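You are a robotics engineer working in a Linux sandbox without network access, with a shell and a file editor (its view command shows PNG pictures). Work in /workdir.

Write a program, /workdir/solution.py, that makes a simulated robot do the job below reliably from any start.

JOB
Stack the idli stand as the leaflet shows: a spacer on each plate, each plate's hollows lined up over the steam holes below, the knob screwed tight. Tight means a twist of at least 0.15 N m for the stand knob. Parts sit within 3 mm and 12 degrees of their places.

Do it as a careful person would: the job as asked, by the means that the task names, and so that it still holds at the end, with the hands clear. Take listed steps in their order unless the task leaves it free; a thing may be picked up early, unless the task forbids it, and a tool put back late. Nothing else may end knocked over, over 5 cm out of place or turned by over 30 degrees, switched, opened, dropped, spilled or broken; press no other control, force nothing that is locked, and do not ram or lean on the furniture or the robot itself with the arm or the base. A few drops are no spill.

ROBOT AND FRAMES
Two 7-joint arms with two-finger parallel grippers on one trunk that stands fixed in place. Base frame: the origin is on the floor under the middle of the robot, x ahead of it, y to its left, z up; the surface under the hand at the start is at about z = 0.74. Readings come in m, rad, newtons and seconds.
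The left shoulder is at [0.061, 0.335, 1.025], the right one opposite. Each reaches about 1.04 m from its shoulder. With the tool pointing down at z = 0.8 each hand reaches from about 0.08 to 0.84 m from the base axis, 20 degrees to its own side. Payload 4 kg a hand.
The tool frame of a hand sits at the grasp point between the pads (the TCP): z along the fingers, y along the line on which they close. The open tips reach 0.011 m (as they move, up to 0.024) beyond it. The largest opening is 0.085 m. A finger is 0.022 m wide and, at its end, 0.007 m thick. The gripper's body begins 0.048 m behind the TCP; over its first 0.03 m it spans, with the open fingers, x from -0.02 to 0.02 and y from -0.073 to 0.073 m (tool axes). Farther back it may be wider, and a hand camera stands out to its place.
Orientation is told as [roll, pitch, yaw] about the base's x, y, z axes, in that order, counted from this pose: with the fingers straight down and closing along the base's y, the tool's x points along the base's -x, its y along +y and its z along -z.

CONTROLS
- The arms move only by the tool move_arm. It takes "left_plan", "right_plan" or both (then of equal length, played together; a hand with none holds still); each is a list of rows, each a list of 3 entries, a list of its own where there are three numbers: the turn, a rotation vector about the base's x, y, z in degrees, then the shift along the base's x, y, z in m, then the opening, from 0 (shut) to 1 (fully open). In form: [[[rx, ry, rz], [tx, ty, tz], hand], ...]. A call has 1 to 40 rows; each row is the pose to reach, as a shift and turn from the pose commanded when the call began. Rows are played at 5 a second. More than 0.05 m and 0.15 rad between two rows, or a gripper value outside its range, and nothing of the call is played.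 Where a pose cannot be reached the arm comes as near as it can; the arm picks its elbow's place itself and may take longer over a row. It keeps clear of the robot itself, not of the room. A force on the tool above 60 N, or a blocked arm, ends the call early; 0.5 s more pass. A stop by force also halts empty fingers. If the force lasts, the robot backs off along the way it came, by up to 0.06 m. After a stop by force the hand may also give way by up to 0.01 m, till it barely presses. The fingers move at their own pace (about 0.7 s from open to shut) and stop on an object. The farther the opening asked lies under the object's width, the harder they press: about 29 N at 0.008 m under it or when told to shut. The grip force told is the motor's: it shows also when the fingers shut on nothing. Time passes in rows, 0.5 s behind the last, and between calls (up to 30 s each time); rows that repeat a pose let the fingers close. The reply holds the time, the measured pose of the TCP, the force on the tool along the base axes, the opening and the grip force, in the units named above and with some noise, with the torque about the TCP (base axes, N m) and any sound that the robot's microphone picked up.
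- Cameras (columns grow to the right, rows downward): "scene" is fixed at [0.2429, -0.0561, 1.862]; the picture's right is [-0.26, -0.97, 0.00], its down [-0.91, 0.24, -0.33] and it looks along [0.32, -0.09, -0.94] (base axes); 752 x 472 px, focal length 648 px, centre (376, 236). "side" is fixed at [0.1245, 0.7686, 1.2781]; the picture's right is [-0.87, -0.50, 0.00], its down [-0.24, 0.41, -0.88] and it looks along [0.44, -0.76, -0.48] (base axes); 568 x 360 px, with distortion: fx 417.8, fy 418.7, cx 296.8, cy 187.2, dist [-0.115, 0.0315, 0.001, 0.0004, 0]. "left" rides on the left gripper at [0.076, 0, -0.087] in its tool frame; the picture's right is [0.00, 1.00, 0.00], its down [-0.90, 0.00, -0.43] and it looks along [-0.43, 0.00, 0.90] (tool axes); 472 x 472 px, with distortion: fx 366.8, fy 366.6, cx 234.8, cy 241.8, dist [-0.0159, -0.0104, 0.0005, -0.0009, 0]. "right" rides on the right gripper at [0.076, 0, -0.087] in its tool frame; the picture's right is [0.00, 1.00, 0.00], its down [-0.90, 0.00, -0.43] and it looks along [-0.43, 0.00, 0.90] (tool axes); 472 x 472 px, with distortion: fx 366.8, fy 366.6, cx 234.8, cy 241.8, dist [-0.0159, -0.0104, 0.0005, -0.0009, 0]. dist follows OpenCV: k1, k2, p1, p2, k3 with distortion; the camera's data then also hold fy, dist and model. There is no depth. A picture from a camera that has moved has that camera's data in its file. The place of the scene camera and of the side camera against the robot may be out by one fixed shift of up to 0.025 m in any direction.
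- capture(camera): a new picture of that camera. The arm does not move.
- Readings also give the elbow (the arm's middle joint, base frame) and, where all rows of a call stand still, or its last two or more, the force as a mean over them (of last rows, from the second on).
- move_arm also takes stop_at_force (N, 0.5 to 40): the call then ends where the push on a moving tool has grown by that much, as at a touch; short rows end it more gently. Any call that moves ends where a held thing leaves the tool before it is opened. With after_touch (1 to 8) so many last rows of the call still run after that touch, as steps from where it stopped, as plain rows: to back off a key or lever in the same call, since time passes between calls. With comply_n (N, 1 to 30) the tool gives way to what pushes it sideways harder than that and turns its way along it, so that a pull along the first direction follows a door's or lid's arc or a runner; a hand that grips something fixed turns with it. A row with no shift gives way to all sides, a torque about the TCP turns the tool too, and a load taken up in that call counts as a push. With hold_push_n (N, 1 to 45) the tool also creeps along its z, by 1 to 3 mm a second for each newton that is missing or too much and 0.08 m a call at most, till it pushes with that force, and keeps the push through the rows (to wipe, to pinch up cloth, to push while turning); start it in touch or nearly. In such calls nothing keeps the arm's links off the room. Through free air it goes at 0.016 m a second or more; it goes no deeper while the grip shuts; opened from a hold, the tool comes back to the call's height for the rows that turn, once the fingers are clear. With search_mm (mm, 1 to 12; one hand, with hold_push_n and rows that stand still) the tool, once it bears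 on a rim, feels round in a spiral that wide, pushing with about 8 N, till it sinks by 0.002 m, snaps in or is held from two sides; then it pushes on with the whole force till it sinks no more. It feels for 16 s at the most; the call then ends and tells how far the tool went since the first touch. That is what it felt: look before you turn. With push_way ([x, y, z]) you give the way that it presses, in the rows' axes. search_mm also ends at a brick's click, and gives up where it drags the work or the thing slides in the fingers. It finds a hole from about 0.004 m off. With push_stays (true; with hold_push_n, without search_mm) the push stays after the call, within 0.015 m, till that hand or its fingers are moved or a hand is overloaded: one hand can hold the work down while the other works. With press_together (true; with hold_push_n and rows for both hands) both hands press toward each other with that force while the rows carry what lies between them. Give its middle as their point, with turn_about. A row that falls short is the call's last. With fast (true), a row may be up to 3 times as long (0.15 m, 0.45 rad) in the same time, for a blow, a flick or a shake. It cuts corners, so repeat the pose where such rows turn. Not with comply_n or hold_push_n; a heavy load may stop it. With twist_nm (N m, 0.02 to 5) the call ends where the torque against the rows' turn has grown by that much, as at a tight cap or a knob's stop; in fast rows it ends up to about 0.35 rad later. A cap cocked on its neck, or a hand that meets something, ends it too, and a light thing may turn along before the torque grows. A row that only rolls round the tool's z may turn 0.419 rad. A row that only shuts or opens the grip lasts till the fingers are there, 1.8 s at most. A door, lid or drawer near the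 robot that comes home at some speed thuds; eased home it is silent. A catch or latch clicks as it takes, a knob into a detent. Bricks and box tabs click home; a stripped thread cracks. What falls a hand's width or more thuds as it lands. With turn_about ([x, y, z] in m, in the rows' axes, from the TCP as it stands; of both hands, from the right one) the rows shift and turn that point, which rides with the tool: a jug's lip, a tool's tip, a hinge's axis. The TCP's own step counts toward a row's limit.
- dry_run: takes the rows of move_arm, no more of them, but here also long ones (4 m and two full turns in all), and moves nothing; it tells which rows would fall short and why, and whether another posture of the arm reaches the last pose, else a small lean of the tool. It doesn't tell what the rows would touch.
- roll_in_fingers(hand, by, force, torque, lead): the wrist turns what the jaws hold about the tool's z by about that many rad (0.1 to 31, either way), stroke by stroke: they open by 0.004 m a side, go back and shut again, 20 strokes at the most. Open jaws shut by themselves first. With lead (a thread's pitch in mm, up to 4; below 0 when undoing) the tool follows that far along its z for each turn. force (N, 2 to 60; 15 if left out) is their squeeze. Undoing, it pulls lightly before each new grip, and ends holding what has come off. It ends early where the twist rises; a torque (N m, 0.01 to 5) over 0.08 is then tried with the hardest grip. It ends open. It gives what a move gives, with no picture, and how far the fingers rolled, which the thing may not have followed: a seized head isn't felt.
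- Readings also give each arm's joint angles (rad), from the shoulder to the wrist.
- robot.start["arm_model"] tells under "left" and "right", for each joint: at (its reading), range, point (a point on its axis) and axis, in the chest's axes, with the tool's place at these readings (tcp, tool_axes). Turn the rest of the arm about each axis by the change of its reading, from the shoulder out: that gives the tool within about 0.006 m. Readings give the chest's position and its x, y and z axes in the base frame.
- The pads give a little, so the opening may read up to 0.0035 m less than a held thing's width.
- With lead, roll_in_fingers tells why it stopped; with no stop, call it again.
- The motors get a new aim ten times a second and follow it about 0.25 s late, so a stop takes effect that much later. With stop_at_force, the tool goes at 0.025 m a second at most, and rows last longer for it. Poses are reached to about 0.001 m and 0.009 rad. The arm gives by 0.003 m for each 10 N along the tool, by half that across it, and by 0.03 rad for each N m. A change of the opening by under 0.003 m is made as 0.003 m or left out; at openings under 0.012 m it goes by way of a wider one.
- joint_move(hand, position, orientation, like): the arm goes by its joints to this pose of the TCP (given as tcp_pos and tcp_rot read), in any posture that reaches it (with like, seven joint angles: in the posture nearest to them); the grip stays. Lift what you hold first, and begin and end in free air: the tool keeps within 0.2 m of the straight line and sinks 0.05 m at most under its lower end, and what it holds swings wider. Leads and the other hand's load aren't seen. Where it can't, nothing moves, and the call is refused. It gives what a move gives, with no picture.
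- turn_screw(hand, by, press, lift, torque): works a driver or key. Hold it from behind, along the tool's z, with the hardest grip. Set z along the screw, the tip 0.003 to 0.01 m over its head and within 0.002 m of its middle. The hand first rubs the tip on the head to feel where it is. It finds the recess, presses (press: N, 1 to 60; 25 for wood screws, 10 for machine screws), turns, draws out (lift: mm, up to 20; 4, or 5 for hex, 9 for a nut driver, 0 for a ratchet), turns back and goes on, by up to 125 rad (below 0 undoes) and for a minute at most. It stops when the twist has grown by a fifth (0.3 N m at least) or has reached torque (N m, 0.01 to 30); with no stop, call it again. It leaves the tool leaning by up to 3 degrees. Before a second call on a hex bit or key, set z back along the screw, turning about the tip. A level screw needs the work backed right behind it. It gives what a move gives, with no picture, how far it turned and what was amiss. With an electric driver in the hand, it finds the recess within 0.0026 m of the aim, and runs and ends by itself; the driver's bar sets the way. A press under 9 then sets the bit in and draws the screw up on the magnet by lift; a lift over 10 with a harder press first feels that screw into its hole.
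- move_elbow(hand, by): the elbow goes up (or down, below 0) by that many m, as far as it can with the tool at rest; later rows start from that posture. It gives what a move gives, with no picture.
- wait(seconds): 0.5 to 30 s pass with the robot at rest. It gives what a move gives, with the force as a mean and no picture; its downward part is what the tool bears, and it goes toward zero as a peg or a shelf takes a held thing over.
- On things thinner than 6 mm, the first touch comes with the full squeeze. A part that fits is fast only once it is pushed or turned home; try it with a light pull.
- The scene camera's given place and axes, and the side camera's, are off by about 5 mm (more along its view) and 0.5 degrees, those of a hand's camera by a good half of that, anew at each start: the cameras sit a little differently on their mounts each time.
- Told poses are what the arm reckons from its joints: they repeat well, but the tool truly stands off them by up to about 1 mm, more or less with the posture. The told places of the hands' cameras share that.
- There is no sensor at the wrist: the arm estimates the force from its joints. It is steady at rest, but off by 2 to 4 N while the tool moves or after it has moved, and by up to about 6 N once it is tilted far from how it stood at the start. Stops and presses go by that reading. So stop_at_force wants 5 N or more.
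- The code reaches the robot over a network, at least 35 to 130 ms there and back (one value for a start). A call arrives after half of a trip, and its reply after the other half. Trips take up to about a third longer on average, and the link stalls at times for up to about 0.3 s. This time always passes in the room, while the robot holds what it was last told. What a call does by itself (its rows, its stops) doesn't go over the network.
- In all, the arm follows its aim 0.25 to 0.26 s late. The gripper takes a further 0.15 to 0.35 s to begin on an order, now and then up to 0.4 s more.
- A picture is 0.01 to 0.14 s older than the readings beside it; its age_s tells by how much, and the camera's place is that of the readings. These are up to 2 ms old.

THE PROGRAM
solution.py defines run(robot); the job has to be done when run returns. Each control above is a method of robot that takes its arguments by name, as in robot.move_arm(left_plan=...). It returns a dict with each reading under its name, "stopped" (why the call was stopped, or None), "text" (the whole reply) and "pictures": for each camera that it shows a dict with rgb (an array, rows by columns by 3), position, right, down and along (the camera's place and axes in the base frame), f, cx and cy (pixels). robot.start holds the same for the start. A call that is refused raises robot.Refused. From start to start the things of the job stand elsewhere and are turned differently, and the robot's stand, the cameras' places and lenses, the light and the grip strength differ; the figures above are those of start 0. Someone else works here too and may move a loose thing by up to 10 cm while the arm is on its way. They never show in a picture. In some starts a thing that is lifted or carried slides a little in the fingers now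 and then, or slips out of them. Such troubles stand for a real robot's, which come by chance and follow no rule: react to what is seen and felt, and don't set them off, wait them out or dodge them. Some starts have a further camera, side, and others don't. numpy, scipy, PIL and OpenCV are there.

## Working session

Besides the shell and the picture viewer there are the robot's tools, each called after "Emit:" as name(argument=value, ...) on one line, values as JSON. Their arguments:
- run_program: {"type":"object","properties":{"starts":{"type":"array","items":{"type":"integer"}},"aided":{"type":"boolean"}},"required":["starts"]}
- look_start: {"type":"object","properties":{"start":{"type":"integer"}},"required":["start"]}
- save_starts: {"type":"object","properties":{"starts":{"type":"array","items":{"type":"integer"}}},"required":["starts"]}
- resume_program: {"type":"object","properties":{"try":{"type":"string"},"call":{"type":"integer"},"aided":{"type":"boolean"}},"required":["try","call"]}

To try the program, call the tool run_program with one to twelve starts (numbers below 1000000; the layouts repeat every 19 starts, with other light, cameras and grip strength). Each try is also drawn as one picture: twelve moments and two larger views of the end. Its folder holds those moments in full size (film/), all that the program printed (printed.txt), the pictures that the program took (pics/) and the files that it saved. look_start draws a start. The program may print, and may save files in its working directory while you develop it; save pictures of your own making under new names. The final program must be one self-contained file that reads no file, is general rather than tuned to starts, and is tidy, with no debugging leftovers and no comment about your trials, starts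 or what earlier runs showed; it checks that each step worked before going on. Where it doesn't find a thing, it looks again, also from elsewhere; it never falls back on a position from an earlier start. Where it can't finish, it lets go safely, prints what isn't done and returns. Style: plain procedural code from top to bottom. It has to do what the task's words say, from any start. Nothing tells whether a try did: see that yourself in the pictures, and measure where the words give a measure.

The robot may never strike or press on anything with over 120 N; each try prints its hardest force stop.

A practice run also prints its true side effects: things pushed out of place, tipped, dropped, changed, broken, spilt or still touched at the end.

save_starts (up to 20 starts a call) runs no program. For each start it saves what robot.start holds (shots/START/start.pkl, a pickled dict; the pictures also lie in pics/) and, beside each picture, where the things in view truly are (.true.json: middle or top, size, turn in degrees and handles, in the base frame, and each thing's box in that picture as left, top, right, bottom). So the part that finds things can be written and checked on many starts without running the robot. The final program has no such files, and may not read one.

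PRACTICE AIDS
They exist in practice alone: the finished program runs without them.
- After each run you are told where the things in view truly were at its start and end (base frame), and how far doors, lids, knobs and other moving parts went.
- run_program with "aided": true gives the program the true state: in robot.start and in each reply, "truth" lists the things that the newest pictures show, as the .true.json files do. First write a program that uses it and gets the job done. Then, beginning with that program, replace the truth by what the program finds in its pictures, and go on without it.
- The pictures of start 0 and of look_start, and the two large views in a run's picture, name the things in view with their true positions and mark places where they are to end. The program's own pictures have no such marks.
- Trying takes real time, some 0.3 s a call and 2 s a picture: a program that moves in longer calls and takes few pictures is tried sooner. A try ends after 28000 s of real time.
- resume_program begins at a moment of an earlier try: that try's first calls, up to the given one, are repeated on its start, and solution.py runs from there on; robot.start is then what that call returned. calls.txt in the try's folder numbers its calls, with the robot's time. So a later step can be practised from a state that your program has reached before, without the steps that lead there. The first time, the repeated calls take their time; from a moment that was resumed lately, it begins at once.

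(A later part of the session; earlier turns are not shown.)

Emit:
run_program(starts=[105,106,107,108,109,110,111,112,113], aided=true)

```text
start 105: the program ran to its end; ended at 813 s after 440 calls; force stops 0; side effects: none; picture: runs/027_start105/film.png
truly, at the start (base frame, m): idli stand base middle [0.472, -0.012, 0.824], turned 18.0 degrees; idli plate middle [0.577, 0.232, 0.754], turned 103.0 degrees; plate spacer middle [0.585, -0.049, 0.748], turned 146.0 degrees; idli plate middle [0.605, -0.235, 0.754], turned -93.0 degrees; plate spacer middle [0.337, -0.226, 0.748], turned -11.0 degrees; idli plate middle [0.398, 0.325, 0.754], turned 119.0 degrees; plate spacer middle [0.364, -0.019, 0.748], turned 95.0 degrees; idli plate middle [0.514, -0.503, 0.754], turned 179.0 degrees; plate spacer middle [0.321, -0.047, 0.748], turned -167.0 degrees; stand knob middle [0.429, -0.149, 0.755], turned -17.0 degrees
truly, at the end (base frame, m): idli stand base middle [0.477, -0.009, 0.824], turned 10.0 degrees; idli plate middle [0.477, -0.009, 0.802], turned 63.0 degrees; plate spacer middle [0.477, -0.01, 0.792], turned 136.0 degrees; idli plate middle [0.477, -0.01, 0.77], turned -71.0 degrees; plate spacer middle [0.477, -0.009, 0.888], turned -23.0 degrees; idli plate middle [0.477, -0.009, 0.834], turned 108.0 degrees; plate spacer middle [0.477, -0.01, 0.824], turned 85.0 degrees; idli plate middle [0.477, -0.009, 0.866], turned -117.0 degrees; plate spacer middle [0.477, -0.01, 0.856], turned -178.0 degrees; stand knob middle [0.477, -0.009, 0.911], turned -81.0 degrees
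.7, 3.3, 13.8] -0.05 0.9046 None
[732] step 1927.5 [-3.0, 2.1, 17.2] 0.17 0.9045 None
[733] step 1935.0 [-3.9, 1.4, 14.4] 0.04 0.9045 None
[734] step 1942.5 [-3.2, 2.5, 14.7] 0.04 0.9044 0.1
[736] step 1950.0 [-3.7, 2.1, 13.5] -0.04 0.9044 None
[737] step 1957.5 [-2.5, 1.4, 15.8] 0.0 0.9043 None
[738] step 1965.0 [-2.8, 2.2, 14.4] 0.11 0.9042 None
[739] step 1972.5 [-0.9, 3.5, 14.7] 0.04 0.9042 None
[740] step 1980.0 [-2.0, 2.6, 14.3] 0.1 0.9041 0.1
[742] step 1987.5 [-2.2, 2.1, 13.6] 0.07 0.9041 0.1
[743] step 1995.0 [-2.0, 1.1, 15.2] 0.09 0.904 0.1
[744] step 2002.5 [-3.0, 1.8, 15.1] 0.1 0.904 0.1
[746] step 2010.0 [-2.6, 2.9, 14.0] 0.01 0.9039 0.1
[747] step 2017.5 [-2.3, 2.2, 13.4] 0.01 0.9039 None
[748] step 2025.0 [-1.8, 1.5, 14.8] 0.05 0.9039 None
[749] step 2032.5 [-2.0, 2.5, 17.8] 0.07 0.9038 None
[750] step 2040.0 [0.2, 1.7, 14.7] 0.07 0.9037 0.2
[752] step 2047.5 [-1.7, 2.0, 15.3] 0.03 0.9037 None
[753] step 2055.0 [-2.7, 2.9, 15.0] -0.03 0.9037 None
[754] step 2062.5 [-1.6, 2.5, 15.5] 0.05 0.9036 None
[755] step 2070.0 [-0.2, 2.5, 14.0] 0.12 0.9036 None
[756] step 2077.5 [-2.0, 1.7, 14.9] 0.05 0.9035 0.2
[758] step 2085.0 [-1.6, 2.2, 13.1] 0.11 0.9035 0.2
[759] step 2092.5 [-0.6, 3.5, 13.0] 0.07 0.9034 0.1
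[760] step 2100.0 [0.7, 0.2, 13.1] 0.08 0.9034 0.2
[762] step 2107.5 [0.8, 1.5, 12.5] 0.05 0.9034 0.2
[763] step 2115.0 [-1.8, 1.3, 12.3] 0.01 0.9033 None
[764] step 2122.5 [-1.9, 1.6, 14.1] 0.01 0.9033 None
[765] step 2130.0 [-2.0, 1.3, 13.4] 0.09 0.9032 None
[766] step 2137.5 [0.6, 0.6, 14.6] 0.06 0.9031 None
[768] step 2145.0 [-0.5, 0.7, 15.1] 0.06 0.9031 1.0
[769] step 2152.5 [0.0, -1.2, 12.7] 0.11 0.9031 1.3
[770] step 2160.0 [1.2, -1.3, 13.7] 0.03 0.903 1.6
[775] knob 2160.0 ([0.476, -0.009, 0.911], -16.0) ([0.476, -0.009], 17.0) rel 327.0 [-64.0, 71.0, 116.0, -109.0]
[792] step 2167.5 [-4.7, 4.6, 15.2] 0.17 0.9042 0.0
[793] step 2175.0 [-5.4, 4.2, 14.8] 0.14 0.9041 0.1
[794] step 2182.5 [-4.6, 1.7, 14.8] 0.08 0.9041 0.5
[795] step 2190.0 [-4.0, 0.4, 16.8] 0.28 0.904 0.7
[797] step 2197.5 [-2.8, 0.4, 16.8] 0.2 0.904 0.9
[798] step 2205.0 [-3.8, 2.7, 15.5] 0.4 0.904 1.1
[799] step 2212.5 [-2.0, 2.4, 14.3] 0.39 0.9038 2.4
[801] step 2220.0 [-0.3, 1.7, 14.4] 0.32 0.9038 4.3
[802] step 2227.5 [-0.4, 1.3, 12.9] 0.47 0.9031 4.5
[803] step 2235.0 [-2.6, -0.6, 12.6] 0.45 0.9028 7.8
[809] knob 2235.0 ([0.477, -0.009, 0.911], -81.0) ([0.477, -0.009], 10.0) rel 269.0 [-71.0, 63.0, 108.0, -117.0]
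Done: the stand is stacked, the knob took 0.41 N m.

start 106: the program ran to its end; ended at 793 s after 419 calls; force stops 0; side effects: none; picture: runs/027_start106/film.png
truly, at the start (base frame, m): idli stand base middle [0.603, 0.06, 0.824], turned 93.0 degrees; idli plate middle [0.661, 0.28, 0.754], turned 110.0 degrees; plate spacer middle [0.454, -0.118, 0.748], turned 18.0 degrees; idli plate middle [0.65, -0.15, 0.754], turned 65.0 degrees; plate spacer middle [0.403, 0.074, 0.748], turned 3.0 degrees; idli plate middle [0.545, 0.449, 0.754], turned 119.0 degrees; plate spacer middle [0.5, 0.119, 0.748], turned -151.0 degrees; idli plate middle [0.567, -0.37, 0.754], turned 117.0 degrees; plate spacer middle [0.474, 0.051, 0.748], turned -97.0 degrees; stand knob middle [0.721, 0.068, 0.755], turned -112.0 degrees
truly, at the end (base frame, m): idli stand base middle [0.606, 0.057, 0.824], turned 82.0 degrees; idli plate middle [0.606, 0.057, 0.802], turned 99.0 degrees; plate spacer middle [0.606, 0.057, 0.856], turned -28.0 degrees; idli plate middle [0.606, 0.057, 0.77], turned 54.0 degrees; plate spacer middle [0.606, 0.057, 0.824], turned -39.0 degrees; idli plate middle [0.606, 0.057, 0.834], turned 54.0 degrees; plate spacer middle [0.606, 0.057, 0.792], turned -162.0 degrees; idli plate middle [0.606, 0.057, 0.866], turned 98.0 degrees; plate spacer middle [0.605, 0.057, 0.888], turned -118.0 degrees; stand knob middle [0.606, 0.057, 0.911], turned -108.0 degrees
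15] step 1920.0 [-1.1, 1.8, 17.9] -0.03 0.9056 None
[716] step 1927.5 [-2.1, 2.6, 16.6] 0.08 0.9056 None
[717] step 1935.0 [-1.3, 2.0, 17.2] 0.01 0.9055 None
[718] step 1942.5 [-2.2, 1.7, 18.0] 0.01 0.9055 None
[720] step 1950.0 [-2.6, 1.6, 17.8] 0.01 0.9053 None
[721] step 1957.5 [-1.0, 0.2, 17.7] -0.03 0.9053 None
[722] step 1965.0 [-0.9, 0.7, 16.8] -0.07 0.9053 None
[723] step 1972.5 [-0.5, 1.2, 16.2] -0.1 0.9052 None
[724] step 1980.0 [-0.9, 0.5, 16.7] -0.11 0.9052 None
[725] step 1987.5 [0.2, 2.1, 16.1] -0.02 0.9052 None
[726] step 1995.0 [-1.6, 1.8, 15.0] -0.02 0.905 None
[728] step 2002.5 [-2.2, 0.6, 15.5] -0.01 0.905 None
[729] step 2010.0 [-1.5, 1.5, 16.4] 0.04 0.9049 None
[730] step 2017.5 [-1.6, 1.9, 15.9] -0.05 0.9049 None
[731] step 2025.0 [-0.4, 1.3, 16.0] -0.06 0.9049 None
[732] step 2032.5 [-1.0, 1.1, 16.0] -0.04 0.9048 None
[734] step 2040.0 [0.3, 1.0, 16.4] 0.06 0.9048 None
[735] step 2047.5 [-0.8, 2.1, 16.0] -0.04 0.9048 None
[736] step 2055.0 [-1.3, 1.6, 17.1] -0.01 0.9047 None
[737] step 2062.5 [-1.8, 1.6, 18.0] 0.0 0.9047 None
[738] step 2070.0 [-3.1, 1.0, 16.4] 0.04 0.9046 None
[739] step 2077.5 [-1.3, 0.2, 17.1] -0.06 0.9046 None
[740] step 2085.0 [-2.0, -0.4, 16.8] -0.06 0.9045 None
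[742] step 2092.5 [-1.6, -0.7, 16.8] -0.03 0.9045 None
[743] step 2100.0 [-0.8, -0.2, 17.3] -0.14 0.9044 None
[744] step 2107.5 [-1.9, 0.3, 15.8] -0.04 0.9044 None
[745] step 2115.0 [-1.9, 0.6, 15.8] -0.02 0.9043 None
[746] step 2122.5 [-1.8, -0.4, 16.2] -0.01 0.9043 None
[747] step 2130.0 [-2.2, -0.1, 17.7] -0.05 0.9042 None
[748] step 2137.5 [-1.1, -0.4, 16.2] 0.03 0.9042 None
[750] step 2145.0 [-1.5, 0.7, 13.9] -0.05 0.9041 None
[751] step 2152.5 [-1.5, 0.2, 15.6] 0.09 0.904 None
[752] step 2160.0 [0.0, -0.6, 15.6] 0.06 0.904 None
[757] knob 2160.0 ([0.606, 0.057, 0.911], -51.0) ([0.606, 0.057], 91.0) rel 218.0 [63.0, 109.0, 63.0, 108.0]
[773] step 2167.5 [-1.5, 1.2, 15.3] 0.07 0.9053 0.1
[774] step 2175.0 [-1.9, 2.8, 15.8] 0.19 0.9052 0.2
[776] step 2182.5 [-0.3, 0.2, 16.1] 0.24 0.9051 0.3
[777] step 2190.0 [0.5, 0.7, 15.8] 0.26 0.9051 0.4
[778] step 2197.5 [0.2, 0.1, 16.3] 0.2 0.9051 0.5
[780] step 2205.0 [-1.5, 1.1, 15.6] 0.24 0.9046 0.7
[781] step 2212.5 [-1.1, 0.0, 14.7] 0.28 0.904 1.2
[782] step 2220.0 [0.2, -1.2, 14.7] 0.29 0.9038 2.9
[784] step 2227.5 [0.7, -1.5, 14.9] 0.28 0.9035 9.6
[789] knob 2227.5 ([0.606, 0.057, 0.911], -108.0) ([0.606, 0.057], 82.0) rel 170.0 [54.0, 99.0, 54.0, 98.0]
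Done: the stand is stacked, the knob took 0.26 N m.

start 107: the program ran to its end; ended at 1011 s after 593 calls; force stops 0; side effects: none; picture: runs/027_start107/film.png
truly, at the start (base frame, m): idli stand base middle [0.716, -0.043, 0.824], turned -1.0 degrees; idli plate middle [0.68, 0.173, 0.754], turned 112.0 degrees; plate spacer middle [0.524, -0.233, 0.748], turned -177.0 degrees; idli plate middle [0.697, -0.254, 0.754], turned 76.0 degrees; plate spacer middle [0.428, -0.073, 0.748], turned -74.0 degrees; idli plate middle [0.529, 0.326, 0.754], turned 118.0 degrees; plate spacer middle [0.518, -0.058, 0.748], turned 136.0 degrees; idli plate middle [0.496, -0.407, 0.754], turned 92.0 degrees; plate spacer middle [0.515, -0.173, 0.748], turned 129.0 degrees; stand knob middle [0.43, -0.157, 0.755], turned -165.0 degrees
truly, at the end (base frame, m): idli stand base middle [0.714, -0.041, 0.824], turned -9.0 degrees; idli plate middle [0.714, -0.041, 0.802], turned 113.0 degrees; plate spacer middle [0.714, -0.041, 0.856], turned 114.0 degrees; idli plate middle [0.714, -0.041, 0.77], turned 68.0 degrees; plate spacer middle [0.714, -0.04, 0.888], turned -143.0 degrees; idli plate middle [0.714, -0.041, 0.834], turned 156.0 degrees; plate spacer middle [0.714, -0.04, 0.792], turned 100.0 degrees; idli plate middle [0.714, -0.04, 0.866], turned 20.0 degrees; plate spacer middle [0.714, -0.041, 0.824], turned 60.0 degrees; stand knob middle [0.714, -0.041, 0.911], turned -167.0 degrees
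4 0.9043 None
[871] knob 2010.0 ([0.718, -0.041, 0.912], 48.0) ([0.718, -0.041], -3.0) rel 51.0 [75.0, 120.0, 163.0, 27.0]
[884] step 2017.5 [-6.0, 0.1, 16.3] 0.03 0.905 0.0
[885] step 2025.0 [-2.9, 0.5, 15.8] 0.03 0.9048 0.0
[887] step 2032.5 [-5.5, -3.4, 18.2] 0.2 0.9049 0.1
[888] step 2040.0 [-2.0, 1.7, 16.5] 0.04 0.9048 0.1
[890] step 2047.5 [-2.1, -0.5, 18.1] -0.02 0.9047 0.1
[891] step 2055.0 [0.3, -0.3, 19.7] -0.02 0.9046 None
[892] step 2062.5 [-1.6, -1.2, 16.9] 0.28 0.9045 0.1
[894] step 2070.0 [1.1, 1.4, 14.7] -0.02 0.9044 0.0
[898] knob 2070.0 ([0.719, -0.041, 0.912], -12.0) ([0.719, -0.041], -3.0) rel 351.0 [75.0, 120.0, 163.0, 27.0]
[912] step 2077.5 [-4.0, -0.3, 16.5] 0.23 0.9044 0.0
[914] step 2085.0 [-5.1, -0.8, 19.0] 0.11 0.9044 0.0
[915] step 2092.5 [-5.1, -1.7, 16.7] 0.16 0.9044 0.0
[916] step 2100.0 [-3.3, 0.5, 19.0] -0.0 0.904 0.0
[918] step 2107.5 [-1.4, 1.5, 17.6] -0.06 0.904 None
[919] step 2115.0 [-0.6, -0.3, 16.6] 0.06 0.904 None
[920] step 2122.5 [-2.5, 0.3, 18.3] 0.08 0.9038 None
[922] step 2130.0 [-3.0, 0.7, 17.3] 0.24 0.9039 0.1
[927] knob 2130.0 ([0.717, -0.04, 0.911], -73.0) ([0.717, -0.04], -4.0) rel 291.0 [73.0, 118.0, 161.0, 26.0]
[940] step 2137.5 [-6.3, 0.4, 14.6] 0.04 0.9047 0.0
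[942] step 2145.0 [-5.2, 1.2, 15.9] -0.0 0.9042 0.1
[943] step 2152.5 [-2.7, -1.1, 14.0] 0.18 0.904 0.2
[945] step 2160.0 [-3.6, 0.6, 15.4] 0.02 0.9038 0.2
[946] step 2167.5 [-2.9, 0.0, 14.6] 0.14 0.9039 0.3
[948] step 2175.0 [-0.8, 1.5, 15.9] 0.18 0.9038 0.4
[949] step 2182.5 [-0.6, -0.8, 14.4] 0.18 0.9034 0.5
[950] step 2190.0 [-3.8, 1.2, 14.2] 0.4 0.9032 0.6
[956] knob 2190.0 ([0.717, -0.039, 0.911], -131.0) ([0.717, -0.039], -5.0) rel 234.0 [73.0, 118.0, 161.0, 25.0]
[969] step 2197.5 [-3.7, -0.2, 12.4] 0.2 0.9036 0.8
[970] step 2205.0 [-0.4, 1.3, 14.2] 0.26 0.9033 1.0
[972] step 2212.5 [-2.3, 0.5, 12.0] 0.29 0.9025 1.1
[973] step 2220.0 [2.2, 1.4, 12.4] 0.18 0.9021 1.3
[975] step 2227.5 [-2.7, 0.6, 12.0] 0.38 0.902 1.5
[976] step 2235.0 [1.2, 0.3, 13.1] 0.38 0.9017 1.7
[978] step 2242.5 [2.9, 2.7, 11.5] 0.23 0.9009 3.2
[979] step 2250.0 [1.5, 1.9, 10.8] 0.1 0.9 3.4
[983] knob 2250.0 ([0.717, -0.041, 0.911], -166.0) ([0.717, -0.041], -8.0) rel 202.0 [70.0, 115.0, 157.0, 21.0]
[996] step 2257.5 [-2.6, 1.0, 13.3] 0.32 0.9032 0.5
[998] step 2265.0 [1.1, -0.5, 13.5] 0.49 0.9023 0.7
[1005] knob 2265.0 ([0.714, -0.041, 0.911], -167.0) ([0.714, -0.041], -9.0) rel 202.0 [68.0, 113.0, 156.0, 20.0]
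Done: the stand is stacked, the knob took 0.30 N m.

start 108: the program ran to its end; ended at 833 s after 464 calls; force stops 0; side effects: none; picture: runs/027_start108/film.png
truly, at the start (base frame, m): idli stand base middle [0.581, 0.053, 0.824], turned 87.0 degrees; idli plate middle [0.605, 0.27, 0.754], turned 112.0 degrees; plate spacer middle [0.368, 0.045, 0.748], turned 40.0 degrees; idli plate middle [0.581, -0.161, 0.754], turned 77.0 degrees; plate spacer middle [0.429, 0.073, 0.748], turned -105.0 degrees; idli plate middle [0.447, 0.405, 0.754], turned 123.0 degrees; plate spacer middle [0.456, 0.011, 0.748], turned 177.0 degrees; idli plate middle [0.553, -0.419, 0.754], turned -26.0 degrees; plate spacer middle [0.401, -0.075, 0.748], turned -99.0 degrees; stand knob middle [0.418, 0.231, 0.755], turned 168.0 degrees
truly, at the end (base frame, m): idli stand base middle [0.584, 0.052, 0.824], turned 65.0 degrees; idli plate middle [0.584, 0.052, 0.802], turned 96.0 degrees; plate spacer middle [0.584, 0.052, 0.792], turned -15.0 degrees; idli plate middle [0.584, 0.052, 0.77], turned 52.0 degrees; plate spacer middle [0.584, 0.052, 0.824], turned -98.0 degrees; idli plate middle [0.584, 0.053, 0.834], turned 144.0 degrees; plate spacer middle [0.584, 0.052, 0.888], turned 152.0 degrees; idli plate middle [0.584, 0.052, 0.866], turned -78.0 degrees; plate spacer middle [0.584, 0.052, 0.856], turned -103.0 degrees; stand knob middle [0.584, 0.052, 0.911], turned 115.0 degrees; idli stand leaflet middle [0.893, -0.022, 0.873], turned -87.0 degrees
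.8] -0.15 0.9052 None
[756] step 1935.0 [-3.8, 2.7, 16.6] -0.07 0.9052 None
[757] step 1942.5 [-2.7, 4.3, 16.4] -0.04 0.9051 None
[758] step 1950.0 [-3.0, 3.7, 15.2] 0.07 0.9051 None
[759] step 1957.5 [-3.5, 3.0, 14.7] 0.11 0.9051 None
[760] step 1965.0 [-0.4, 1.9, 14.7] 0.22 0.905 0.0
[761] step 1972.5 [-4.1, 3.6, 16.1] 0.11 0.905 0.1
[763] step 1980.0 [-1.2, 1.3, 16.4] -0.01 0.905 0.1
[764] step 1987.5 [-2.9, 2.1, 15.1] -0.07 0.9049 None
[765] step 1995.0 [-4.2, 3.0, 15.5] -0.06 0.9049 None
[766] step 2002.5 [-1.4, 4.2, 12.7] -0.11 0.9049 None
[767] step 2010.0 [-2.3, 2.5, 14.2] 0.02 0.9049 None
[768] step 2017.5 [-0.7, 3.1, 14.5] 0.1 0.9048 None
[770] step 2025.0 [-1.9, 2.6, 16.1] 0.02 0.9048 None
[771] step 2032.5 [-1.1, 1.2, 14.9] 0.02 0.9048 None
[772] step 2040.0 [-1.8, 2.9, 15.0] 0.05 0.9047 None
[773] step 2047.5 [-0.4, 3.5, 15.4] -0.05 0.9047 None
[774] step 2055.0 [-1.5, 1.6, 15.9] -0.05 0.9047 None
[775] step 2062.5 [0.8, 1.8, 16.1] 0.13 0.9046 None
[776] step 2070.0 [0.7, 3.2, 15.1] 0.09 0.9046 None
[778] step 2077.5 [1.6, 0.0, 13.4] 0.05 0.9045 0.2
[779] step 2085.0 [-0.2, 3.0, 12.7] 0.0 0.9045 None
[780] step 2092.5 [1.1, 1.2, 13.4] -0.04 0.9045 None
[781] step 2100.0 [-0.3, 3.5, 14.6] -0.09 0.9044 None
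[782] step 2107.5 [-2.3, 1.8, 13.3] -0.14 0.9044 None
[784] step 2115.0 [-0.2, 1.2, 14.2] -0.08 0.9044 None
[785] step 2122.5 [-0.2, 2.5, 14.0] 0.15 0.9043 None
[786] step 2130.0 [0.1, 2.5, 15.4] 0.21 0.9042 0.2
[787] step 2137.5 [-0.8, 3.2, 13.1] 0.27 0.9042 0.3
[788] step 2145.0 [-0.4, 1.7, 13.8] 0.22 0.9042 0.5
[790] step 2152.5 [-0.1, -0.5, 14.6] 0.21 0.9041 0.7
[791] step 2160.0 [2.7, 1.1, 14.5] 0.25 0.9041 1.1
[794] knob 2160.0 ([0.582, 0.053, 0.911], -163.0) ([0.582, 0.053], 70.0) rel 127.0 [58.0, 102.0, 150.0, -72.0]
[810] step 2167.5 [-4.7, 1.8, 16.1] 0.08 0.9047 0.1
[812] step 2175.0 [-4.2, 2.7, 16.0] 0.11 0.9047 0.1
[813] step 2182.5 [-5.5, 1.9, 16.2] 0.14 0.9046 0.3
[814] step 2190.0 [-4.8, 3.1, 15.7] 0.07 0.9046 0.3
[816] step 2197.5 [-2.8, 3.6, 16.2] 0.14 0.9046 0.5
[817] step 2205.0 [-4.7, 2.7, 14.3] 0.14 0.9045 0.7
[818] step 2212.5 [-3.4, 2.4, 14.4] 0.16 0.9047 1.1
[820] step 2220.0 [-2.0, 1.7, 14.4] 0.25 0.9047 1.8
[821] step 2227.5 [-1.5, 2.2, 14.1] 0.29 0.9046 2.7
[822] step 2235.0 [0.1, 1.3, 14.6] 0.33 0.9046 3.4
[823] step 2242.5 [-0.1, 2.0, 13.9] 0.44 0.9046 5.8
[828] knob 2242.5 ([0.584, 0.052, 0.911], 115.0) ([0.584, 0.052], 65.0) rel 50.0 [52.0, 96.0, 144.0, -78.0]
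Done: the stand is stacked, the knob took 0.29 N m.

start 109: the program ran to its end; ended at 743 s after 393 calls; force stops 0; side effects: none; picture: runs/027_start109/film.png
truly, at the start (base frame, m): idli stand base middle [0.56, -0.1, 0.824], turned 90.0 degrees; idli plate middle [0.616, 0.093, 0.754], turned 101.0 degrees; plate spacer middle [0.383, -0.06, 0.748], turned -160.0 degrees; idli plate middle [0.605, -0.306, 0.754], turned 63.0 degrees; plate spacer middle [0.394, 0.0, 0.748], turned -62.0 degrees; idli plate middle [0.465, 0.348, 0.754], turned 157.0 degrees; plate spacer middle [0.438, 0.058, 0.748], turned 165.0 degrees; idli plate middle [0.485, -0.513, 0.754], turned 109.0 degrees; plate spacer middle [0.369, -0.187, 0.748], turned -134.0 degrees; stand knob middle [0.446, 0.002, 0.755], turned -50.0 degrees
truly, at the end (base frame, m): idli stand base middle [0.562, -0.095, 0.824], turned 83.0 degrees; idli plate middle [0.562, -0.095, 0.77], turned 95.0 degrees; plate spacer middle [0.562, -0.094, 0.792], turned 162.0 degrees; idli plate middle [0.562, -0.095, 0.802], turned 50.0 degrees; plate spacer middle [0.563, -0.095, 0.856], turned -9.0 degrees; idli plate middle [0.562, -0.095, 0.866], turned 140.0 degrees; plate spacer middle [0.562, -0.095, 0.888], turned 156.0 degrees; idli plate middle [0.562, -0.095, 0.834], turned 94.0 degrees; plate spacer middle [0.562, -0.095, 0.824], turned -111.0 degrees; stand knob middle [0.562, -0.095, 0.911], turned -108.0 degrees
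3] 0.01 0.9054 None
[665] step 1927.5 [-2.5, -2.4, 15.8] 0.02 0.9054 None
[666] step 1935.0 [-2.1, -3.1, 16.6] -0.08 0.9054 None
[668] step 1942.5 [-1.0, -2.8, 15.3] -0.01 0.9053 None
[669] step 1950.0 [-1.0, -2.7, 16.5] 0.09 0.9053 None
[670] step 1957.5 [-0.9, -2.6, 15.9] 0.05 0.9053 None
[671] step 1965.0 [-1.0, -1.7, 16.3] 0.12 0.9052 0.1
[672] step 1972.5 [-1.6, -2.1, 15.6] 0.09 0.9052 0.1
[674] step 1980.0 [-2.2, -2.8, 16.4] -0.06 0.9052 None
[675] step 1987.5 [-1.7, -2.5, 16.3] -0.07 0.9052 None
[676] step 1995.0 [-2.2, -1.8, 16.5] -0.02 0.9049 None
[677] step 2002.5 [-1.4, -2.8, 16.6] 0.01 0.9049 None
[678] step 2010.0 [-0.8, -3.5, 16.2] 0.08 0.9049 None
[679] step 2017.5 [-0.2, -1.5, 15.6] 0.02 0.9048 None
[680] step 2025.0 [-0.9, -1.7, 14.6] 0.08 0.9048 0.1
[682] step 2032.5 [-2.5, -1.6, 14.6] -0.01 0.9048 None
[683] step 2040.0 [-1.1, -1.8, 13.9] 0.06 0.9047 None
[684] step 2047.5 [-1.4, -2.9, 13.9] -0.06 0.9047 None
[685] step 2055.0 [-1.7, -1.7, 13.5] 0.08 0.9047 None
[686] step 2062.5 [-0.3, -0.6, 14.8] -0.06 0.9046 None
[687] step 2070.0 [-0.7, -2.1, 14.6] -0.02 0.9046 None
[688] step 2077.5 [-0.3, -2.2, 13.7] -0.09 0.9046 None
[690] step 2085.0 [-0.8, -0.1, 13.6] -0.03 0.9045 None
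[691] step 2092.5 [-0.4, -2.0, 14.2] 0.02 0.9045 None
[692] step 2100.0 [-0.7, -0.8, 13.3] 0.11 0.9046 None
[693] step 2107.5 [-0.9, -0.5, 13.5] 0.02 0.9046 None
[694] step 2115.0 [1.0, -0.3, 13.2] 0.01 0.9045 None
[695] step 2122.5 [2.0, -1.5, 13.1] -0.09 0.9045 None
[696] step 2130.0 [1.8, -0.5, 14.2] 0.06 0.9045 None
[698] step 2137.5 [-0.3, -0.6, 13.6] 0.1 0.9044 None
[699] step 2145.0 [1.3, -1.4, 14.5] 0.05 0.9044 0.9
[700] step 2152.5 [0.2, -0.8, 14.6] -0.04 0.9044 None
[701] step 2160.0 [0.4, -2.0, 12.8] -0.1 0.9043 None
[704] knob 2160.0 ([0.561, -0.097, 0.911], -48.0) ([0.561, -0.097], 89.0) rel 223.0 [101.0, 56.0, 100.0, 146.0]
[721] step 2167.5 [-3.9, -4.4, 16.5] 0.0 0.904 None
[722] step 2175.0 [-3.0, -3.2, 16.2] 0.16 0.9039 None
[723] step 2182.5 [-3.8, -1.2, 14.7] 0.17 0.9039 0.3
[724] step 2190.0 [-1.4, -2.9, 14.7] 0.24 0.9039 0.7
[725] step 2197.5 [-2.4, -2.2, 15.2] 0.12 0.9042 1.7
[727] step 2205.0 [-0.1, -0.1, 14.7] 0.27 0.9042 1.9
[728] step 2212.5 [0.4, -0.9, 13.5] 0.3 0.9041 2.8
[729] step 2220.0 [-0.2, -1.7, 14.2] 0.33 0.9037 3.0
[730] step 2227.5 [-0.5, -2.2, 13.9] 0.26 0.9031 5.5
[736] knob 2227.5 ([0.562, -0.095, 0.911], -108.0) ([0.562, -0.095], 83.0) rel 169.0 [95.0, 50.0, 94.0, 140.0]
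Done: the stand is stacked, the knob took 0.26 N m.

start 110: the program ran to its end; ended at 880 s after 468 calls; force stops 0; side effects: none; picture: runs/027_start110/film.png
truly, at the start (base frame, m): idli stand base middle [0.534, 0.007, 0.824], turned 95.0 degrees; idli plate middle [0.57, 0.216, 0.754], turned 93.0 degrees; plate spacer middle [0.4, 0.118, 0.748], turned 109.0 degrees; idli plate middle [0.55, -0.2, 0.754], turned 65.0 degrees; plate spacer middle [0.358, -0.176, 0.748], turned -131.0 degrees; idli plate middle [0.394, 0.372, 0.754], turned 125.0 degrees; plate spacer middle [0.371, 0.051, 0.748], turned 72.0 degrees; idli plate middle [0.482, -0.417, 0.754], turned 85.0 degrees; plate spacer middle [0.426, -0.031, 0.748], turned 137.0 degrees; stand knob middle [0.366, -0.015, 0.755], turned 95.0 degrees
truly, at the end (base frame, m): idli stand base middle [0.583, -0.033, 0.824], turned 82.0 degrees; idli plate middle [0.583, -0.034, 0.802], turned 101.0 degrees; plate spacer middle [0.584, -0.034, 0.856], turned 127.0 degrees; idli plate middle [0.584, -0.034, 0.77], turned 54.0 degrees; plate spacer middle [0.584, -0.033, 0.888], turned -116.0 degrees; idli plate middle [0.584, -0.033, 0.866], turned 100.0 degrees; plate spacer middle [0.583, -0.034, 0.824], turned 90.0 degrees; idli plate middle [0.584, -0.033, 0.834], turned 55.0 degrees; plate spacer middle [0.584, -0.033, 0.792], turned 95.0 degrees; stand knob middle [0.583, -0.033, 0.911], turned 42.0 degrees; idli stand leaflet middle [0.835, -0.03, 0.873], turned -83.0 degrees
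ep 1920.0 [-2.7, -1.0, 15.8] 0.01 0.9056 None
[793] step 1927.5 [-2.4, -0.3, 15.1] 0.01 0.9055 None
[794] step 1935.0 [-3.0, -1.9, 15.0] -0.14 0.9054 None
[796] step 1942.5 [-3.3, -0.5, 14.7] 0.04 0.9056 None
[797] step 1950.0 [-3.2, -1.2, 15.7] 0.02 0.9055 None
[798] step 1957.5 [-2.3, -1.9, 13.6] 0.14 0.9054 -0.0
[799] step 1965.0 [-3.0, -1.8, 13.7] 0.04 0.9054 0.0
[801] step 1972.5 [-1.1, -0.4, 12.8] 0.08 0.9053 0.1
[802] step 1980.0 [-2.6, -1.5, 13.2] 0.01 0.905 None
[803] step 1987.5 [-0.9, -0.2, 12.6] 0.04 0.905 None
[804] step 1995.0 [-2.8, -1.0, 12.3] -0.07 0.905 None
[806] step 2002.5 [-2.8, -0.7, 12.6] 0.11 0.9049 None
[807] step 2010.0 [-2.0, -0.4, 13.3] 0.08 0.9049 None
[808] step 2017.5 [-1.8, -0.6, 13.6] 0.09 0.9048 0.1
[809] step 2025.0 [-1.8, -0.6, 13.0] -0.11 0.9047 None
[811] step 2032.5 [0.4, -1.0, 12.4] 0.0 0.9047 None
[812] step 2040.0 [-0.7, -1.0, 13.2] -0.04 0.9046 None
[813] step 2047.5 [-0.9, -1.5, 13.1] 0.01 0.9047 None
[814] step 2055.0 [-0.7, -0.9, 14.8] 0.11 0.9046 None
[815] step 2062.5 [-1.3, -1.2, 14.8] 0.07 0.9045 0.1
[817] step 2070.0 [-1.0, -1.3, 13.7] 0.08 0.9045 0.1
[818] step 2077.5 [-0.9, -0.4, 13.5] 0.17 0.9044 0.1
[820] step 2085.0 [-1.5, -0.9, 13.5] 0.07 0.9044 0.1
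[821] step 2092.5 [-1.1, -1.4, 14.2] 0.11 0.9043 0.1
[822] step 2100.0 [0.2, -1.6, 12.7] 0.0 0.9043 None
[824] step 2107.5 [-3.5, -1.7, 12.5] 0.11 0.9042 0.1
[825] step 2115.0 [-2.9, -1.9, 12.6] -0.04 0.9042 None
[826] step 2122.5 [-3.2, -1.5, 12.3] 0.03 0.9042 None
[827] step 2130.0 [-3.3, -1.7, 12.7] 0.01 0.9041 None
[829] step 2137.5 [-4.2, -1.8, 12.6] 0.09 0.904 None
[830] step 2145.0 [-3.2, -1.6, 11.9] 0.06 0.904 None
[831] step 2152.5 [-2.7, -1.1, 12.3] 0.1 0.9039 0.3
[832] step 2160.0 [-3.5, -1.0, 12.5] 0.07 0.9039 0.4
[838] knob 2160.0 ([0.584, -0.032, 0.911], 97.0) ([0.584, -0.032], 88.0) rel 9.0 [60.0, 106.0, 61.0, 106.0]
[854] step 2167.5 [-2.2, -1.5, 15.3] 0.08 0.905 0.1
[856] step 2175.0 [-1.9, -0.8, 14.8] 0.09 0.9049 0.1
[857] step 2182.5 [-1.2, -0.4, 15.2] 0.18 0.9047 0.3
[858] step 2190.0 [-1.7, 0.4, 14.9] 0.2 0.9046 0.4
[860] step 2197.5 [-2.8, -1.2, 14.6] 0.15 0.9039 0.5
[861] step 2205.0 [-1.8, -1.8, 15.0] 0.3 0.9034 0.6
[862] step 2212.5 [-1.6, -1.1, 12.9] 0.29 0.9031 1.0
[864] step 2220.0 [-2.0, -1.0, 13.1] 0.45 0.9027 1.1
[865] step 2227.5 [0.5, -0.6, 12.7] 0.35 0.9023 5.5
[872] knob 2227.5 ([0.583, -0.033, 0.911], 42.0) ([0.583, -0.033], 82.0) rel 320.0 [54.0, 101.0, 55.0, 100.0]
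Done: the stand is stacked, the knob took 0.31 N m.

start 111: the program ran to its end; ended at 1009 s after 537 calls; force stops 0; side effects: none; picture: runs/027_start111/film.png
truly, at the start (base frame, m): idli stand base middle [0.445, 0.002, 0.824], turned 180.0 degrees; idli plate middle [0.561, 0.229, 0.754], turned 72.0 degrees; plate spacer middle [0.331, 0.159, 0.748], turned -68.0 degrees; idli plate middle [0.55, -0.2, 0.754], turned 65.0 degrees; plate spacer middle [0.305, -0.082, 0.748], turned -46.0 degrees; idli plate middle [0.397, 0.355, 0.754], turned 123.0 degrees; plate spacer middle [0.327, -0.036, 0.748], turned -142.0 degrees; idli plate middle [0.483, -0.387, 0.754], turned 70.0 degrees; plate spacer middle [0.361, -0.218, 0.748], turned -116.0 degrees; stand knob middle [0.361, 0.107, 0.755], turned -13.0 degrees
truly, at the end (base frame, m): idli stand base middle [0.444, 0.007, 0.824], turned 173.0 degrees; idli plate middle [0.444, 0.007, 0.802], turned 38.0 degrees; plate spacer middle [0.443, 0.007, 0.856], turned -77.0 degrees; idli plate middle [0.444, 0.007, 0.77], turned 88.0 degrees; plate spacer middle [0.444, 0.007, 0.792], turned -54.0 degrees; idli plate middle [0.444, 0.007, 0.834], turned 81.0 degrees; plate spacer middle [0.444, 0.007, 0.888], turned -151.0 degrees; idli plate middle [0.444, 0.007, 0.866], turned 125.0 degrees; plate spacer middle [0.444, 0.007, 0.824], turned -129.0 degrees; stand knob middle [0.444, 0.007, 0.911], turned -108.0 degrees
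17.8] 0.06 0.9049 None
[925] step 1920.0 [-2.0, 1.6, 18.3] 0.16 0.9049 0.0
[927] step 1927.5 [-1.0, 1.2, 18.2] 0.13 0.9048 -0.0
[928] step 1935.0 [-1.3, 1.5, 19.5] 0.09 0.9047 0.0
[930] step 1942.5 [-1.4, 1.2, 19.4] 0.02 0.9047 0.0
[931] step 1950.0 [-2.2, 0.9, 19.4] 0.07 0.9046 0.0
[932] step 1957.5 [-1.0, 1.3, 19.2] 0.09 0.9046 0.0
[934] step 1965.0 [-0.8, 2.2, 19.1] 0.06 0.9046 0.0
[935] step 1972.5 [-0.2, 1.5, 18.2] -0.01 0.9046 None
[936] step 1980.0 [0.7, 1.9, 18.6] 0.1 0.9045 None
[938] step 1987.5 [-0.2, 2.6, 19.0] 0.02 0.9045 None
[939] step 1995.0 [-1.9, 0.6, 19.3] 0.06 0.9045 0.1
[940] step 2002.5 [-1.1, 0.6, 19.4] 0.07 0.9047 None
[941] step 2010.0 [-0.3, 1.1, 19.2] 0.13 0.9047 0.1
[943] step 2017.5 [-0.7, 0.6, 19.1] 0.02 0.9046 0.1
[944] step 2025.0 [-0.2, 0.2, 19.3] -0.02 0.9046 None
[945] step 2032.5 [0.2, 0.5, 18.5] -0.05 0.9046 None
[946] step 2040.0 [-0.1, -0.4, 19.6] -0.05 0.9045 None
[948] step 2047.5 [-1.0, 0.3, 19.5] 0.01 0.9045 None
[949] step 2055.0 [-1.0, 0.2, 19.8] 0.03 0.9045 None
[950] step 2062.5 [-1.0, -0.3, 19.6] 0.01 0.9044 None
[951] step 2070.0 [-0.9, -0.5, 19.9] -0.05 0.9044 None
[952] step 2077.5 [-0.9, -0.4, 20.0] -0.01 0.9044 None
[954] step 2085.0 [-0.2, -0.9, 19.6] -0.02 0.9043 None
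[955] step 2092.5 [-0.1, -1.5, 19.4] 0.07 0.9043 None
[956] step 2100.0 [-0.2, -0.5, 19.4] 0.02 0.9043 None
[957] step 2107.5 [0.1, 0.5, 20.3] 0.1 0.9042 0.1
[959] step 2115.0 [-0.2, 0.0, 20.3] 0.07 0.9042 0.1
[960] step 2122.5 [0.3, 0.5, 20.0] 0.07 0.9042 0.2
[962] step 2130.0 [1.5, -0.3, 17.9] 0.06 0.9039 0.4
[963] step 2137.5 [2.1, 1.8, 16.4] 0.12 0.9039 0.7
[964] step 2145.0 [0.7, 1.6, 18.1] 0.07 0.9039 1.0
[966] step 2152.5 [0.8, 0.5, 17.7] 0.0 0.9038 1.4
[967] step 2160.0 [-0.1, 1.0, 18.7] 0.04 0.9038 None
[972] knob 2160.0 ([0.445, 0.006, 0.911], -41.0) ([0.445, 0.006], 179.0) rel 140.0 [93.0, 44.0, 87.0, 131.0]
[987] step 2167.5 [-0.5, -0.1, 17.4] 0.05 0.9043 None
[988] step 2175.0 [-0.8, 0.6, 16.4] 0.14 0.9043 0.1
[990] step 2182.5 [-1.3, 0.6, 16.5] 0.08 0.9043 0.2
[991] step 2190.0 [-1.6, 1.7, 16.8] 0.22 0.9043 0.3
[993] step 2197.5 [-1.6, 1.2, 16.0] 0.32 0.9042 0.5
[994] step 2205.0 [-1.3, 0.8, 16.0] 0.41 0.9042 0.6
[995] step 2212.5 [-0.9, 1.5, 14.4] 0.44 0.9042 0.8
[997] step 2220.0 [-0.4, 1.7, 14.4] 0.41 0.9042 1.2
[998] step 2227.5 [2.0, 0.7, 13.6] 0.33 0.9041 5.9
[1004] knob 2227.5 ([0.444, 0.007, 0.911], -108.0) ([0.444, 0.007], 173.0) rel 79.0 [88.0, 38.0, 81.0, 125.0]
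Done: the stand is stacked, the knob took 0.38 N m.

start 112: the program ran to its end; ended at 776 s after 420 calls; force stops 0; side effects: none; picture: runs/027_start112/film.png
truly, at the start (base frame, m): idli stand base middle [0.544, 0.038, 0.824], turned 104.0 degrees; idli plate middle [0.547, 0.233, 0.754], turned 96.0 degrees; plate spacer middle [0.674, -0.008, 0.748], turned 162.0 degrees; idli plate middle [0.68, -0.246, 0.754], turned 3.0 degrees; plate spacer middle [0.41, 0.033, 0.748], turned 126.0 degrees; idli plate middle [0.531, 0.503, 0.754], turned 10.0 degrees; plate spacer middle [0.44, 0.361, 0.748], turned 146.0 degrees; idli plate middle [0.445, -0.309, 0.754], turned 18.0 degrees; plate spacer middle [0.465, -0.132, 0.748], turned 124.0 degrees; stand knob middle [0.365, 0.162, 0.755], turned -145.0 degrees; idli stand leaflet middle [0.826, 0.148, 0.873], turned -88.0 degrees
truly, at the end (base frame, m): idli stand base middle [0.545, 0.039, 0.824], turned 101.0 degrees; idli plate middle [0.545, 0.039, 0.77], turned 93.0 degrees; plate spacer middle [0.546, 0.039, 0.792], turned -170.0 degrees; idli plate middle [0.545, 0.039, 0.802], turned 47.0 degrees; plate spacer middle [0.546, 0.039, 0.856], turned 123.0 degrees; idli plate middle [0.545, 0.039, 0.866], turned -44.0 degrees; plate spacer middle [0.545, 0.039, 0.888], turned 141.0 degrees; idli plate middle [0.546, 0.039, 0.834], turned 2.0 degrees; plate spacer middle [0.545, 0.039, 0.824], turned 90.0 degrees; stand knob middle [0.545, 0.039, 0.911], turned 160.0 degrees
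7 None
[692] step 1920.0 [-3.1, -0.3, 15.8] 0.0 0.9055 None
[693] step 1927.5 [-2.9, -2.0, 15.9] 0.02 0.9054 None
[694] step 1935.0 [-2.6, -1.7, 15.5] 0.14 0.9054 None
[696] step 1942.5 [-3.5, -0.6, 15.6] 0.12 0.9053 0.0
[697] step 1950.0 [-3.3, 0.4, 15.7] 0.14 0.9056 0.1
[698] step 1957.5 [-1.9, -0.9, 15.3] 0.0 0.9056 0.1
[700] step 1965.0 [-0.2, 0.2, 13.6] -0.01 0.9056 None
[701] step 1972.5 [-0.2, 0.1, 13.8] -0.01 0.9055 None
[702] step 1980.0 [-0.4, 1.0, 13.2] 0.17 0.9055 None
[703] step 1987.5 [-1.8, 0.5, 14.1] 0.09 0.9055 0.1
[704] step 1995.0 [-1.7, 0.7, 14.5] 0.13 0.9054 0.2
[706] step 2002.5 [-1.1, 0.3, 15.0] 0.1 0.9054 0.1
[707] step 2010.0 [-0.8, 0.8, 14.7] 0.03 0.9054 0.1
[708] step 2017.5 [0.7, 0.0, 13.7] 0.0 0.9053 None
[710] step 2025.0 [0.3, 1.0, 13.8] -0.12 0.9053 None
[711] step 2032.5 [1.4, 1.9, 13.6] 0.23 0.9053 None
[712] step 2040.0 [-0.3, 0.7, 13.5] 0.17 0.9052 0.2
[713] step 2047.5 [-0.3, 1.6, 13.0] -0.05 0.9051 0.2
[714] step 2055.0 [-2.2, -0.6, 14.3] -0.09 0.9051 None
[716] step 2062.5 [-2.9, -0.5, 14.6] 0.14 0.905 None
[717] step 2070.0 [-0.9, -1.2, 13.3] 0.02 0.905 None
[718] step 2077.5 [-1.1, -1.7, 12.7] 0.06 0.9049 0.2
[719] step 2085.0 [-0.8, -1.9, 14.2] -0.05 0.9049 None
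[720] step 2092.5 [-1.4, -3.2, 13.9] -0.06 0.9048 None
[722] step 2100.0 [-2.0, -0.3, 13.4] -0.08 0.9048 None
[723] step 2107.5 [-0.6, -0.9, 13.7] 0.08 0.9048 None
[724] step 2115.0 [-0.9, 0.0, 13.6] 0.15 0.9047 None
[725] step 2122.5 [-0.8, -0.5, 14.4] 0.16 0.9047 0.3
[727] step 2130.0 [-2.2, -1.2, 14.6] 0.16 0.9046 0.5
[728] step 2137.5 [-0.6, -0.8, 14.2] 0.09 0.9045 0.7
[729] step 2145.0 [-0.7, -2.3, 15.2] 0.16 0.9045 1.0
[730] step 2152.5 [-1.0, -0.5, 15.1] 0.26 0.9044 1.2
[732] step 2160.0 [-2.7, -1.9, 15.5] 0.17 0.9044 1.3
[735] knob 2160.0 ([0.546, 0.04, 0.911], -145.0) ([0.546, 0.04], 103.0) rel 112.0 [95.0, 49.0, 5.0, -41.0]
[752] step 2167.5 [-1.6, -1.7, 17.1] 0.12 0.9053 0.1
[753] step 2175.0 [-1.6, -0.1, 16.8] 0.17 0.9053 0.2
[755] step 2182.5 [-2.2, -1.0, 15.0] 0.22 0.9053 0.3
[756] step 2190.0 [-2.1, -1.0, 16.5] 0.21 0.9053 0.4
[757] step 2197.5 [-1.0, -0.2, 15.2] 0.4 0.9052 0.6
[758] step 2205.0 [-1.5, -1.4, 15.5] 0.41 0.9052 0.8
[760] step 2212.5 [-0.7, -1.0, 15.6] 0.45 0.9049 1.2
[761] step 2220.0 [-0.9, -0.5, 15.4] 0.33 0.9044 2.2
[762] step 2227.5 [-0.7, -0.8, 13.3] 0.51 0.9035 2.5
[769] knob 2227.5 ([0.545, 0.039, 0.911], 160.0) ([0.545, 0.039], 101.0) rel 59.0 [93.0, 47.0, 2.0, -44.0]
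Done: the stand is stacked, the knob took 0.42 N m.

start 113: the program ran to its end; ended at 863 s after 499 calls; force stops 0; side effects: none; picture: runs/027_start113/film.png
truly, at the start (base frame, m): idli stand base middle [0.566, -0.096, 0.824], turned 89.0 degrees; idli plate middle [0.522, 0.123, 0.754], turned 90.0 degrees; plate spacer middle [0.424, -0.099, 0.748], turned -13.0 degrees; idli plate middle [0.6, -0.297, 0.754], turned 65.0 degrees; plate spacer middle [0.4, -0.147, 0.748], turned 122.0 degrees; idli plate middle [0.459, 0.379, 0.754], turned -161.0 degrees; plate spacer middle [0.346, 0.039, 0.748], turned -30.0 degrees; idli plate middle [0.465, -0.452, 0.754], turned 76.0 degrees; plate spacer middle [0.399, 0.086, 0.748], turned 4.0 degrees; stand knob middle [0.414, -0.285, 0.755], turned -160.0 degrees
truly, at the end (base frame, m): idli stand base middle [0.566, -0.097, 0.824], turned 69.0 degrees; idli plate middle [0.567, -0.097, 0.802], turned 120.0 degrees; plate spacer middle [0.566, -0.097, 0.824], turned -65.0 degrees; idli plate middle [0.567, -0.097, 0.77], turned 75.0 degrees; plate spacer middle [0.566, -0.097, 0.856], turned 64.0 degrees; idli plate middle [0.566, -0.097, 0.866], turned -149.0 degrees; plate spacer middle [0.567, -0.097, 0.792], turned -80.0 degrees; idli plate middle [0.566, -0.097, 0.834], turned 74.0 degrees; plate spacer middle [0.566, -0.097, 0.888], turned 40.0 degrees; stand knob middle [0.566, -0.097, 0.911], turned 129.0 degrees
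04 None
[740] step 2130.0 [0.7, -0.6, 12.5] 0.01 0.904 None
[742] step 2137.5 [-0.3, 0.3, 12.3] -0.01 0.904 None
[743] step 2145.0 [-0.7, 1.4, 13.7] 0.18 0.9039 1.1
[744] step 2152.5 [0.1, 3.3, 12.9] 0.03 0.9038 1.3
[745] step 2160.0 [-1.1, 2.4, 13.0] 0.07 0.9038 1.4
[750] knob 2160.0 ([0.569, -0.099, 0.911], -159.0) ([0.569, -0.099], 87.0) rel 114.0 [93.0, 138.0, 92.0, -130.0]
[767] step 2167.5 [-4.5, -3.6, 16.5] 0.1 0.9044 0.1
[768] step 2175.0 [-3.8, -3.5, 17.5] 0.1 0.9043 0.2
[769] step 2182.5 [-3.7, -3.2, 15.5] 0.22 0.9042 0.3
[770] step 2190.0 [-2.6, -3.3, 16.2] 0.18 0.9041 0.9
[772] step 2197.5 [-1.8, -2.2, 15.9] 0.07 0.904 1.2
[773] step 2205.0 [-2.5, 0.9, 13.0] 0.2 0.9026 1.4
[774] step 2212.5 [-1.5, -1.7, 12.0] 0.31 0.9013 1.6
[776] step 2220.0 [-0.1, 0.3, 8.1] 0.22 0.9009 3.1
[779] knob 2220.0 ([0.569, -0.097, 0.911], 158.0) ([0.569, -0.097], 84.0) rel 74.0 [90.0, 135.0, 89.0, -133.0]
[789] step 2227.5 [-0.7, -1.0, 14.8] 0.27 0.9039 0.0
[790] step 2235.0 [-0.9, -0.6, 12.1] 0.12 0.9019 0.2
[792] step 2242.5 [-0.5, -1.5, 9.5] 0.28 0.9011 0.3
[793] step 2250.0 [-0.8, -0.8, 9.6] 0.33 0.9006 0.5
[794] step 2257.5 [-0.2, 0.6, 10.3] 0.25 0.8995 0.6
[796] step 2265.0 [0.3, -0.5, 8.4] 0.26 0.8987 1.4
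[799] knob 2265.0 ([0.568, -0.098, 0.911], 153.0) ([0.568, -0.098], 82.0) rel 71.0 [88.0, 133.0, 87.0, -135.0]
[809] step 2272.5 [-3.5, -3.5, 12.8] 0.22 0.9028 0.2
[810] step 2280.0 [-2.2, -1.4, 10.8] 0.19 0.9021 1.2
[812] step 2287.5 [-1.4, -0.5, 11.4] 0.24 0.9019 2.1
[813] step 2295.0 [-0.6, -0.7, 9.4] 0.27 0.9008 2.6
[814] step 2302.5 [0.9, -1.2, 8.4] 0.26 0.9 2.8
[818] knob 2302.5 ([0.567, -0.098, 0.911], 142.0) ([0.567, -0.098], 79.0) rel 63.0 [85.0, 130.0, 84.0, -138.0]
[827] step 2310.0 [-2.5, -1.7, 16.7] 0.23 0.9038 0.1
[828] step 2317.5 [-2.6, -3.7, 13.3] 0.2 0.9021 0.2
[830] step 2325.0 [-1.1, -2.6, 12.7] 0.32 0.9013 0.7
[831] step 2332.5 [-0.9, -0.6, 12.1] 0.38 0.9003 3.4
[832] step 2340.0 [0.0, -0.4, 8.8] 0.25 0.8994 3.6
[836] knob 2340.0 ([0.567, -0.097, 0.911], 137.0) ([0.567, -0.097], 76.0) rel 61.0 [82.0, 126.0, 80.0, -142.0]
[845] step 2347.5 [-1.1, -1.4, 14.5] 0.22 0.9031 0.1
[846] step 2355.0 [-2.2, -2.9, 14.6] 0.22 0.9019 0.3
[848] step 2362.5 [-1.0, -2.0, 11.7] 0.16 0.9005 0.5
[849] step 2370.0 [0.1, -0.2, 9.3] 0.36 0.8999 2.1
[850] step 2377.5 [-0.4, 0.2, 7.8] 0.28 0.8996 6.3
[855] knob 2377.5 ([0.566, -0.097, 0.911], 129.0) ([0.566, -0.097], 69.0) rel 60.0 [75.0, 120.0, 74.0, -149.0]
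Done: the stand is stacked, the knob took 0.25 N m.
```

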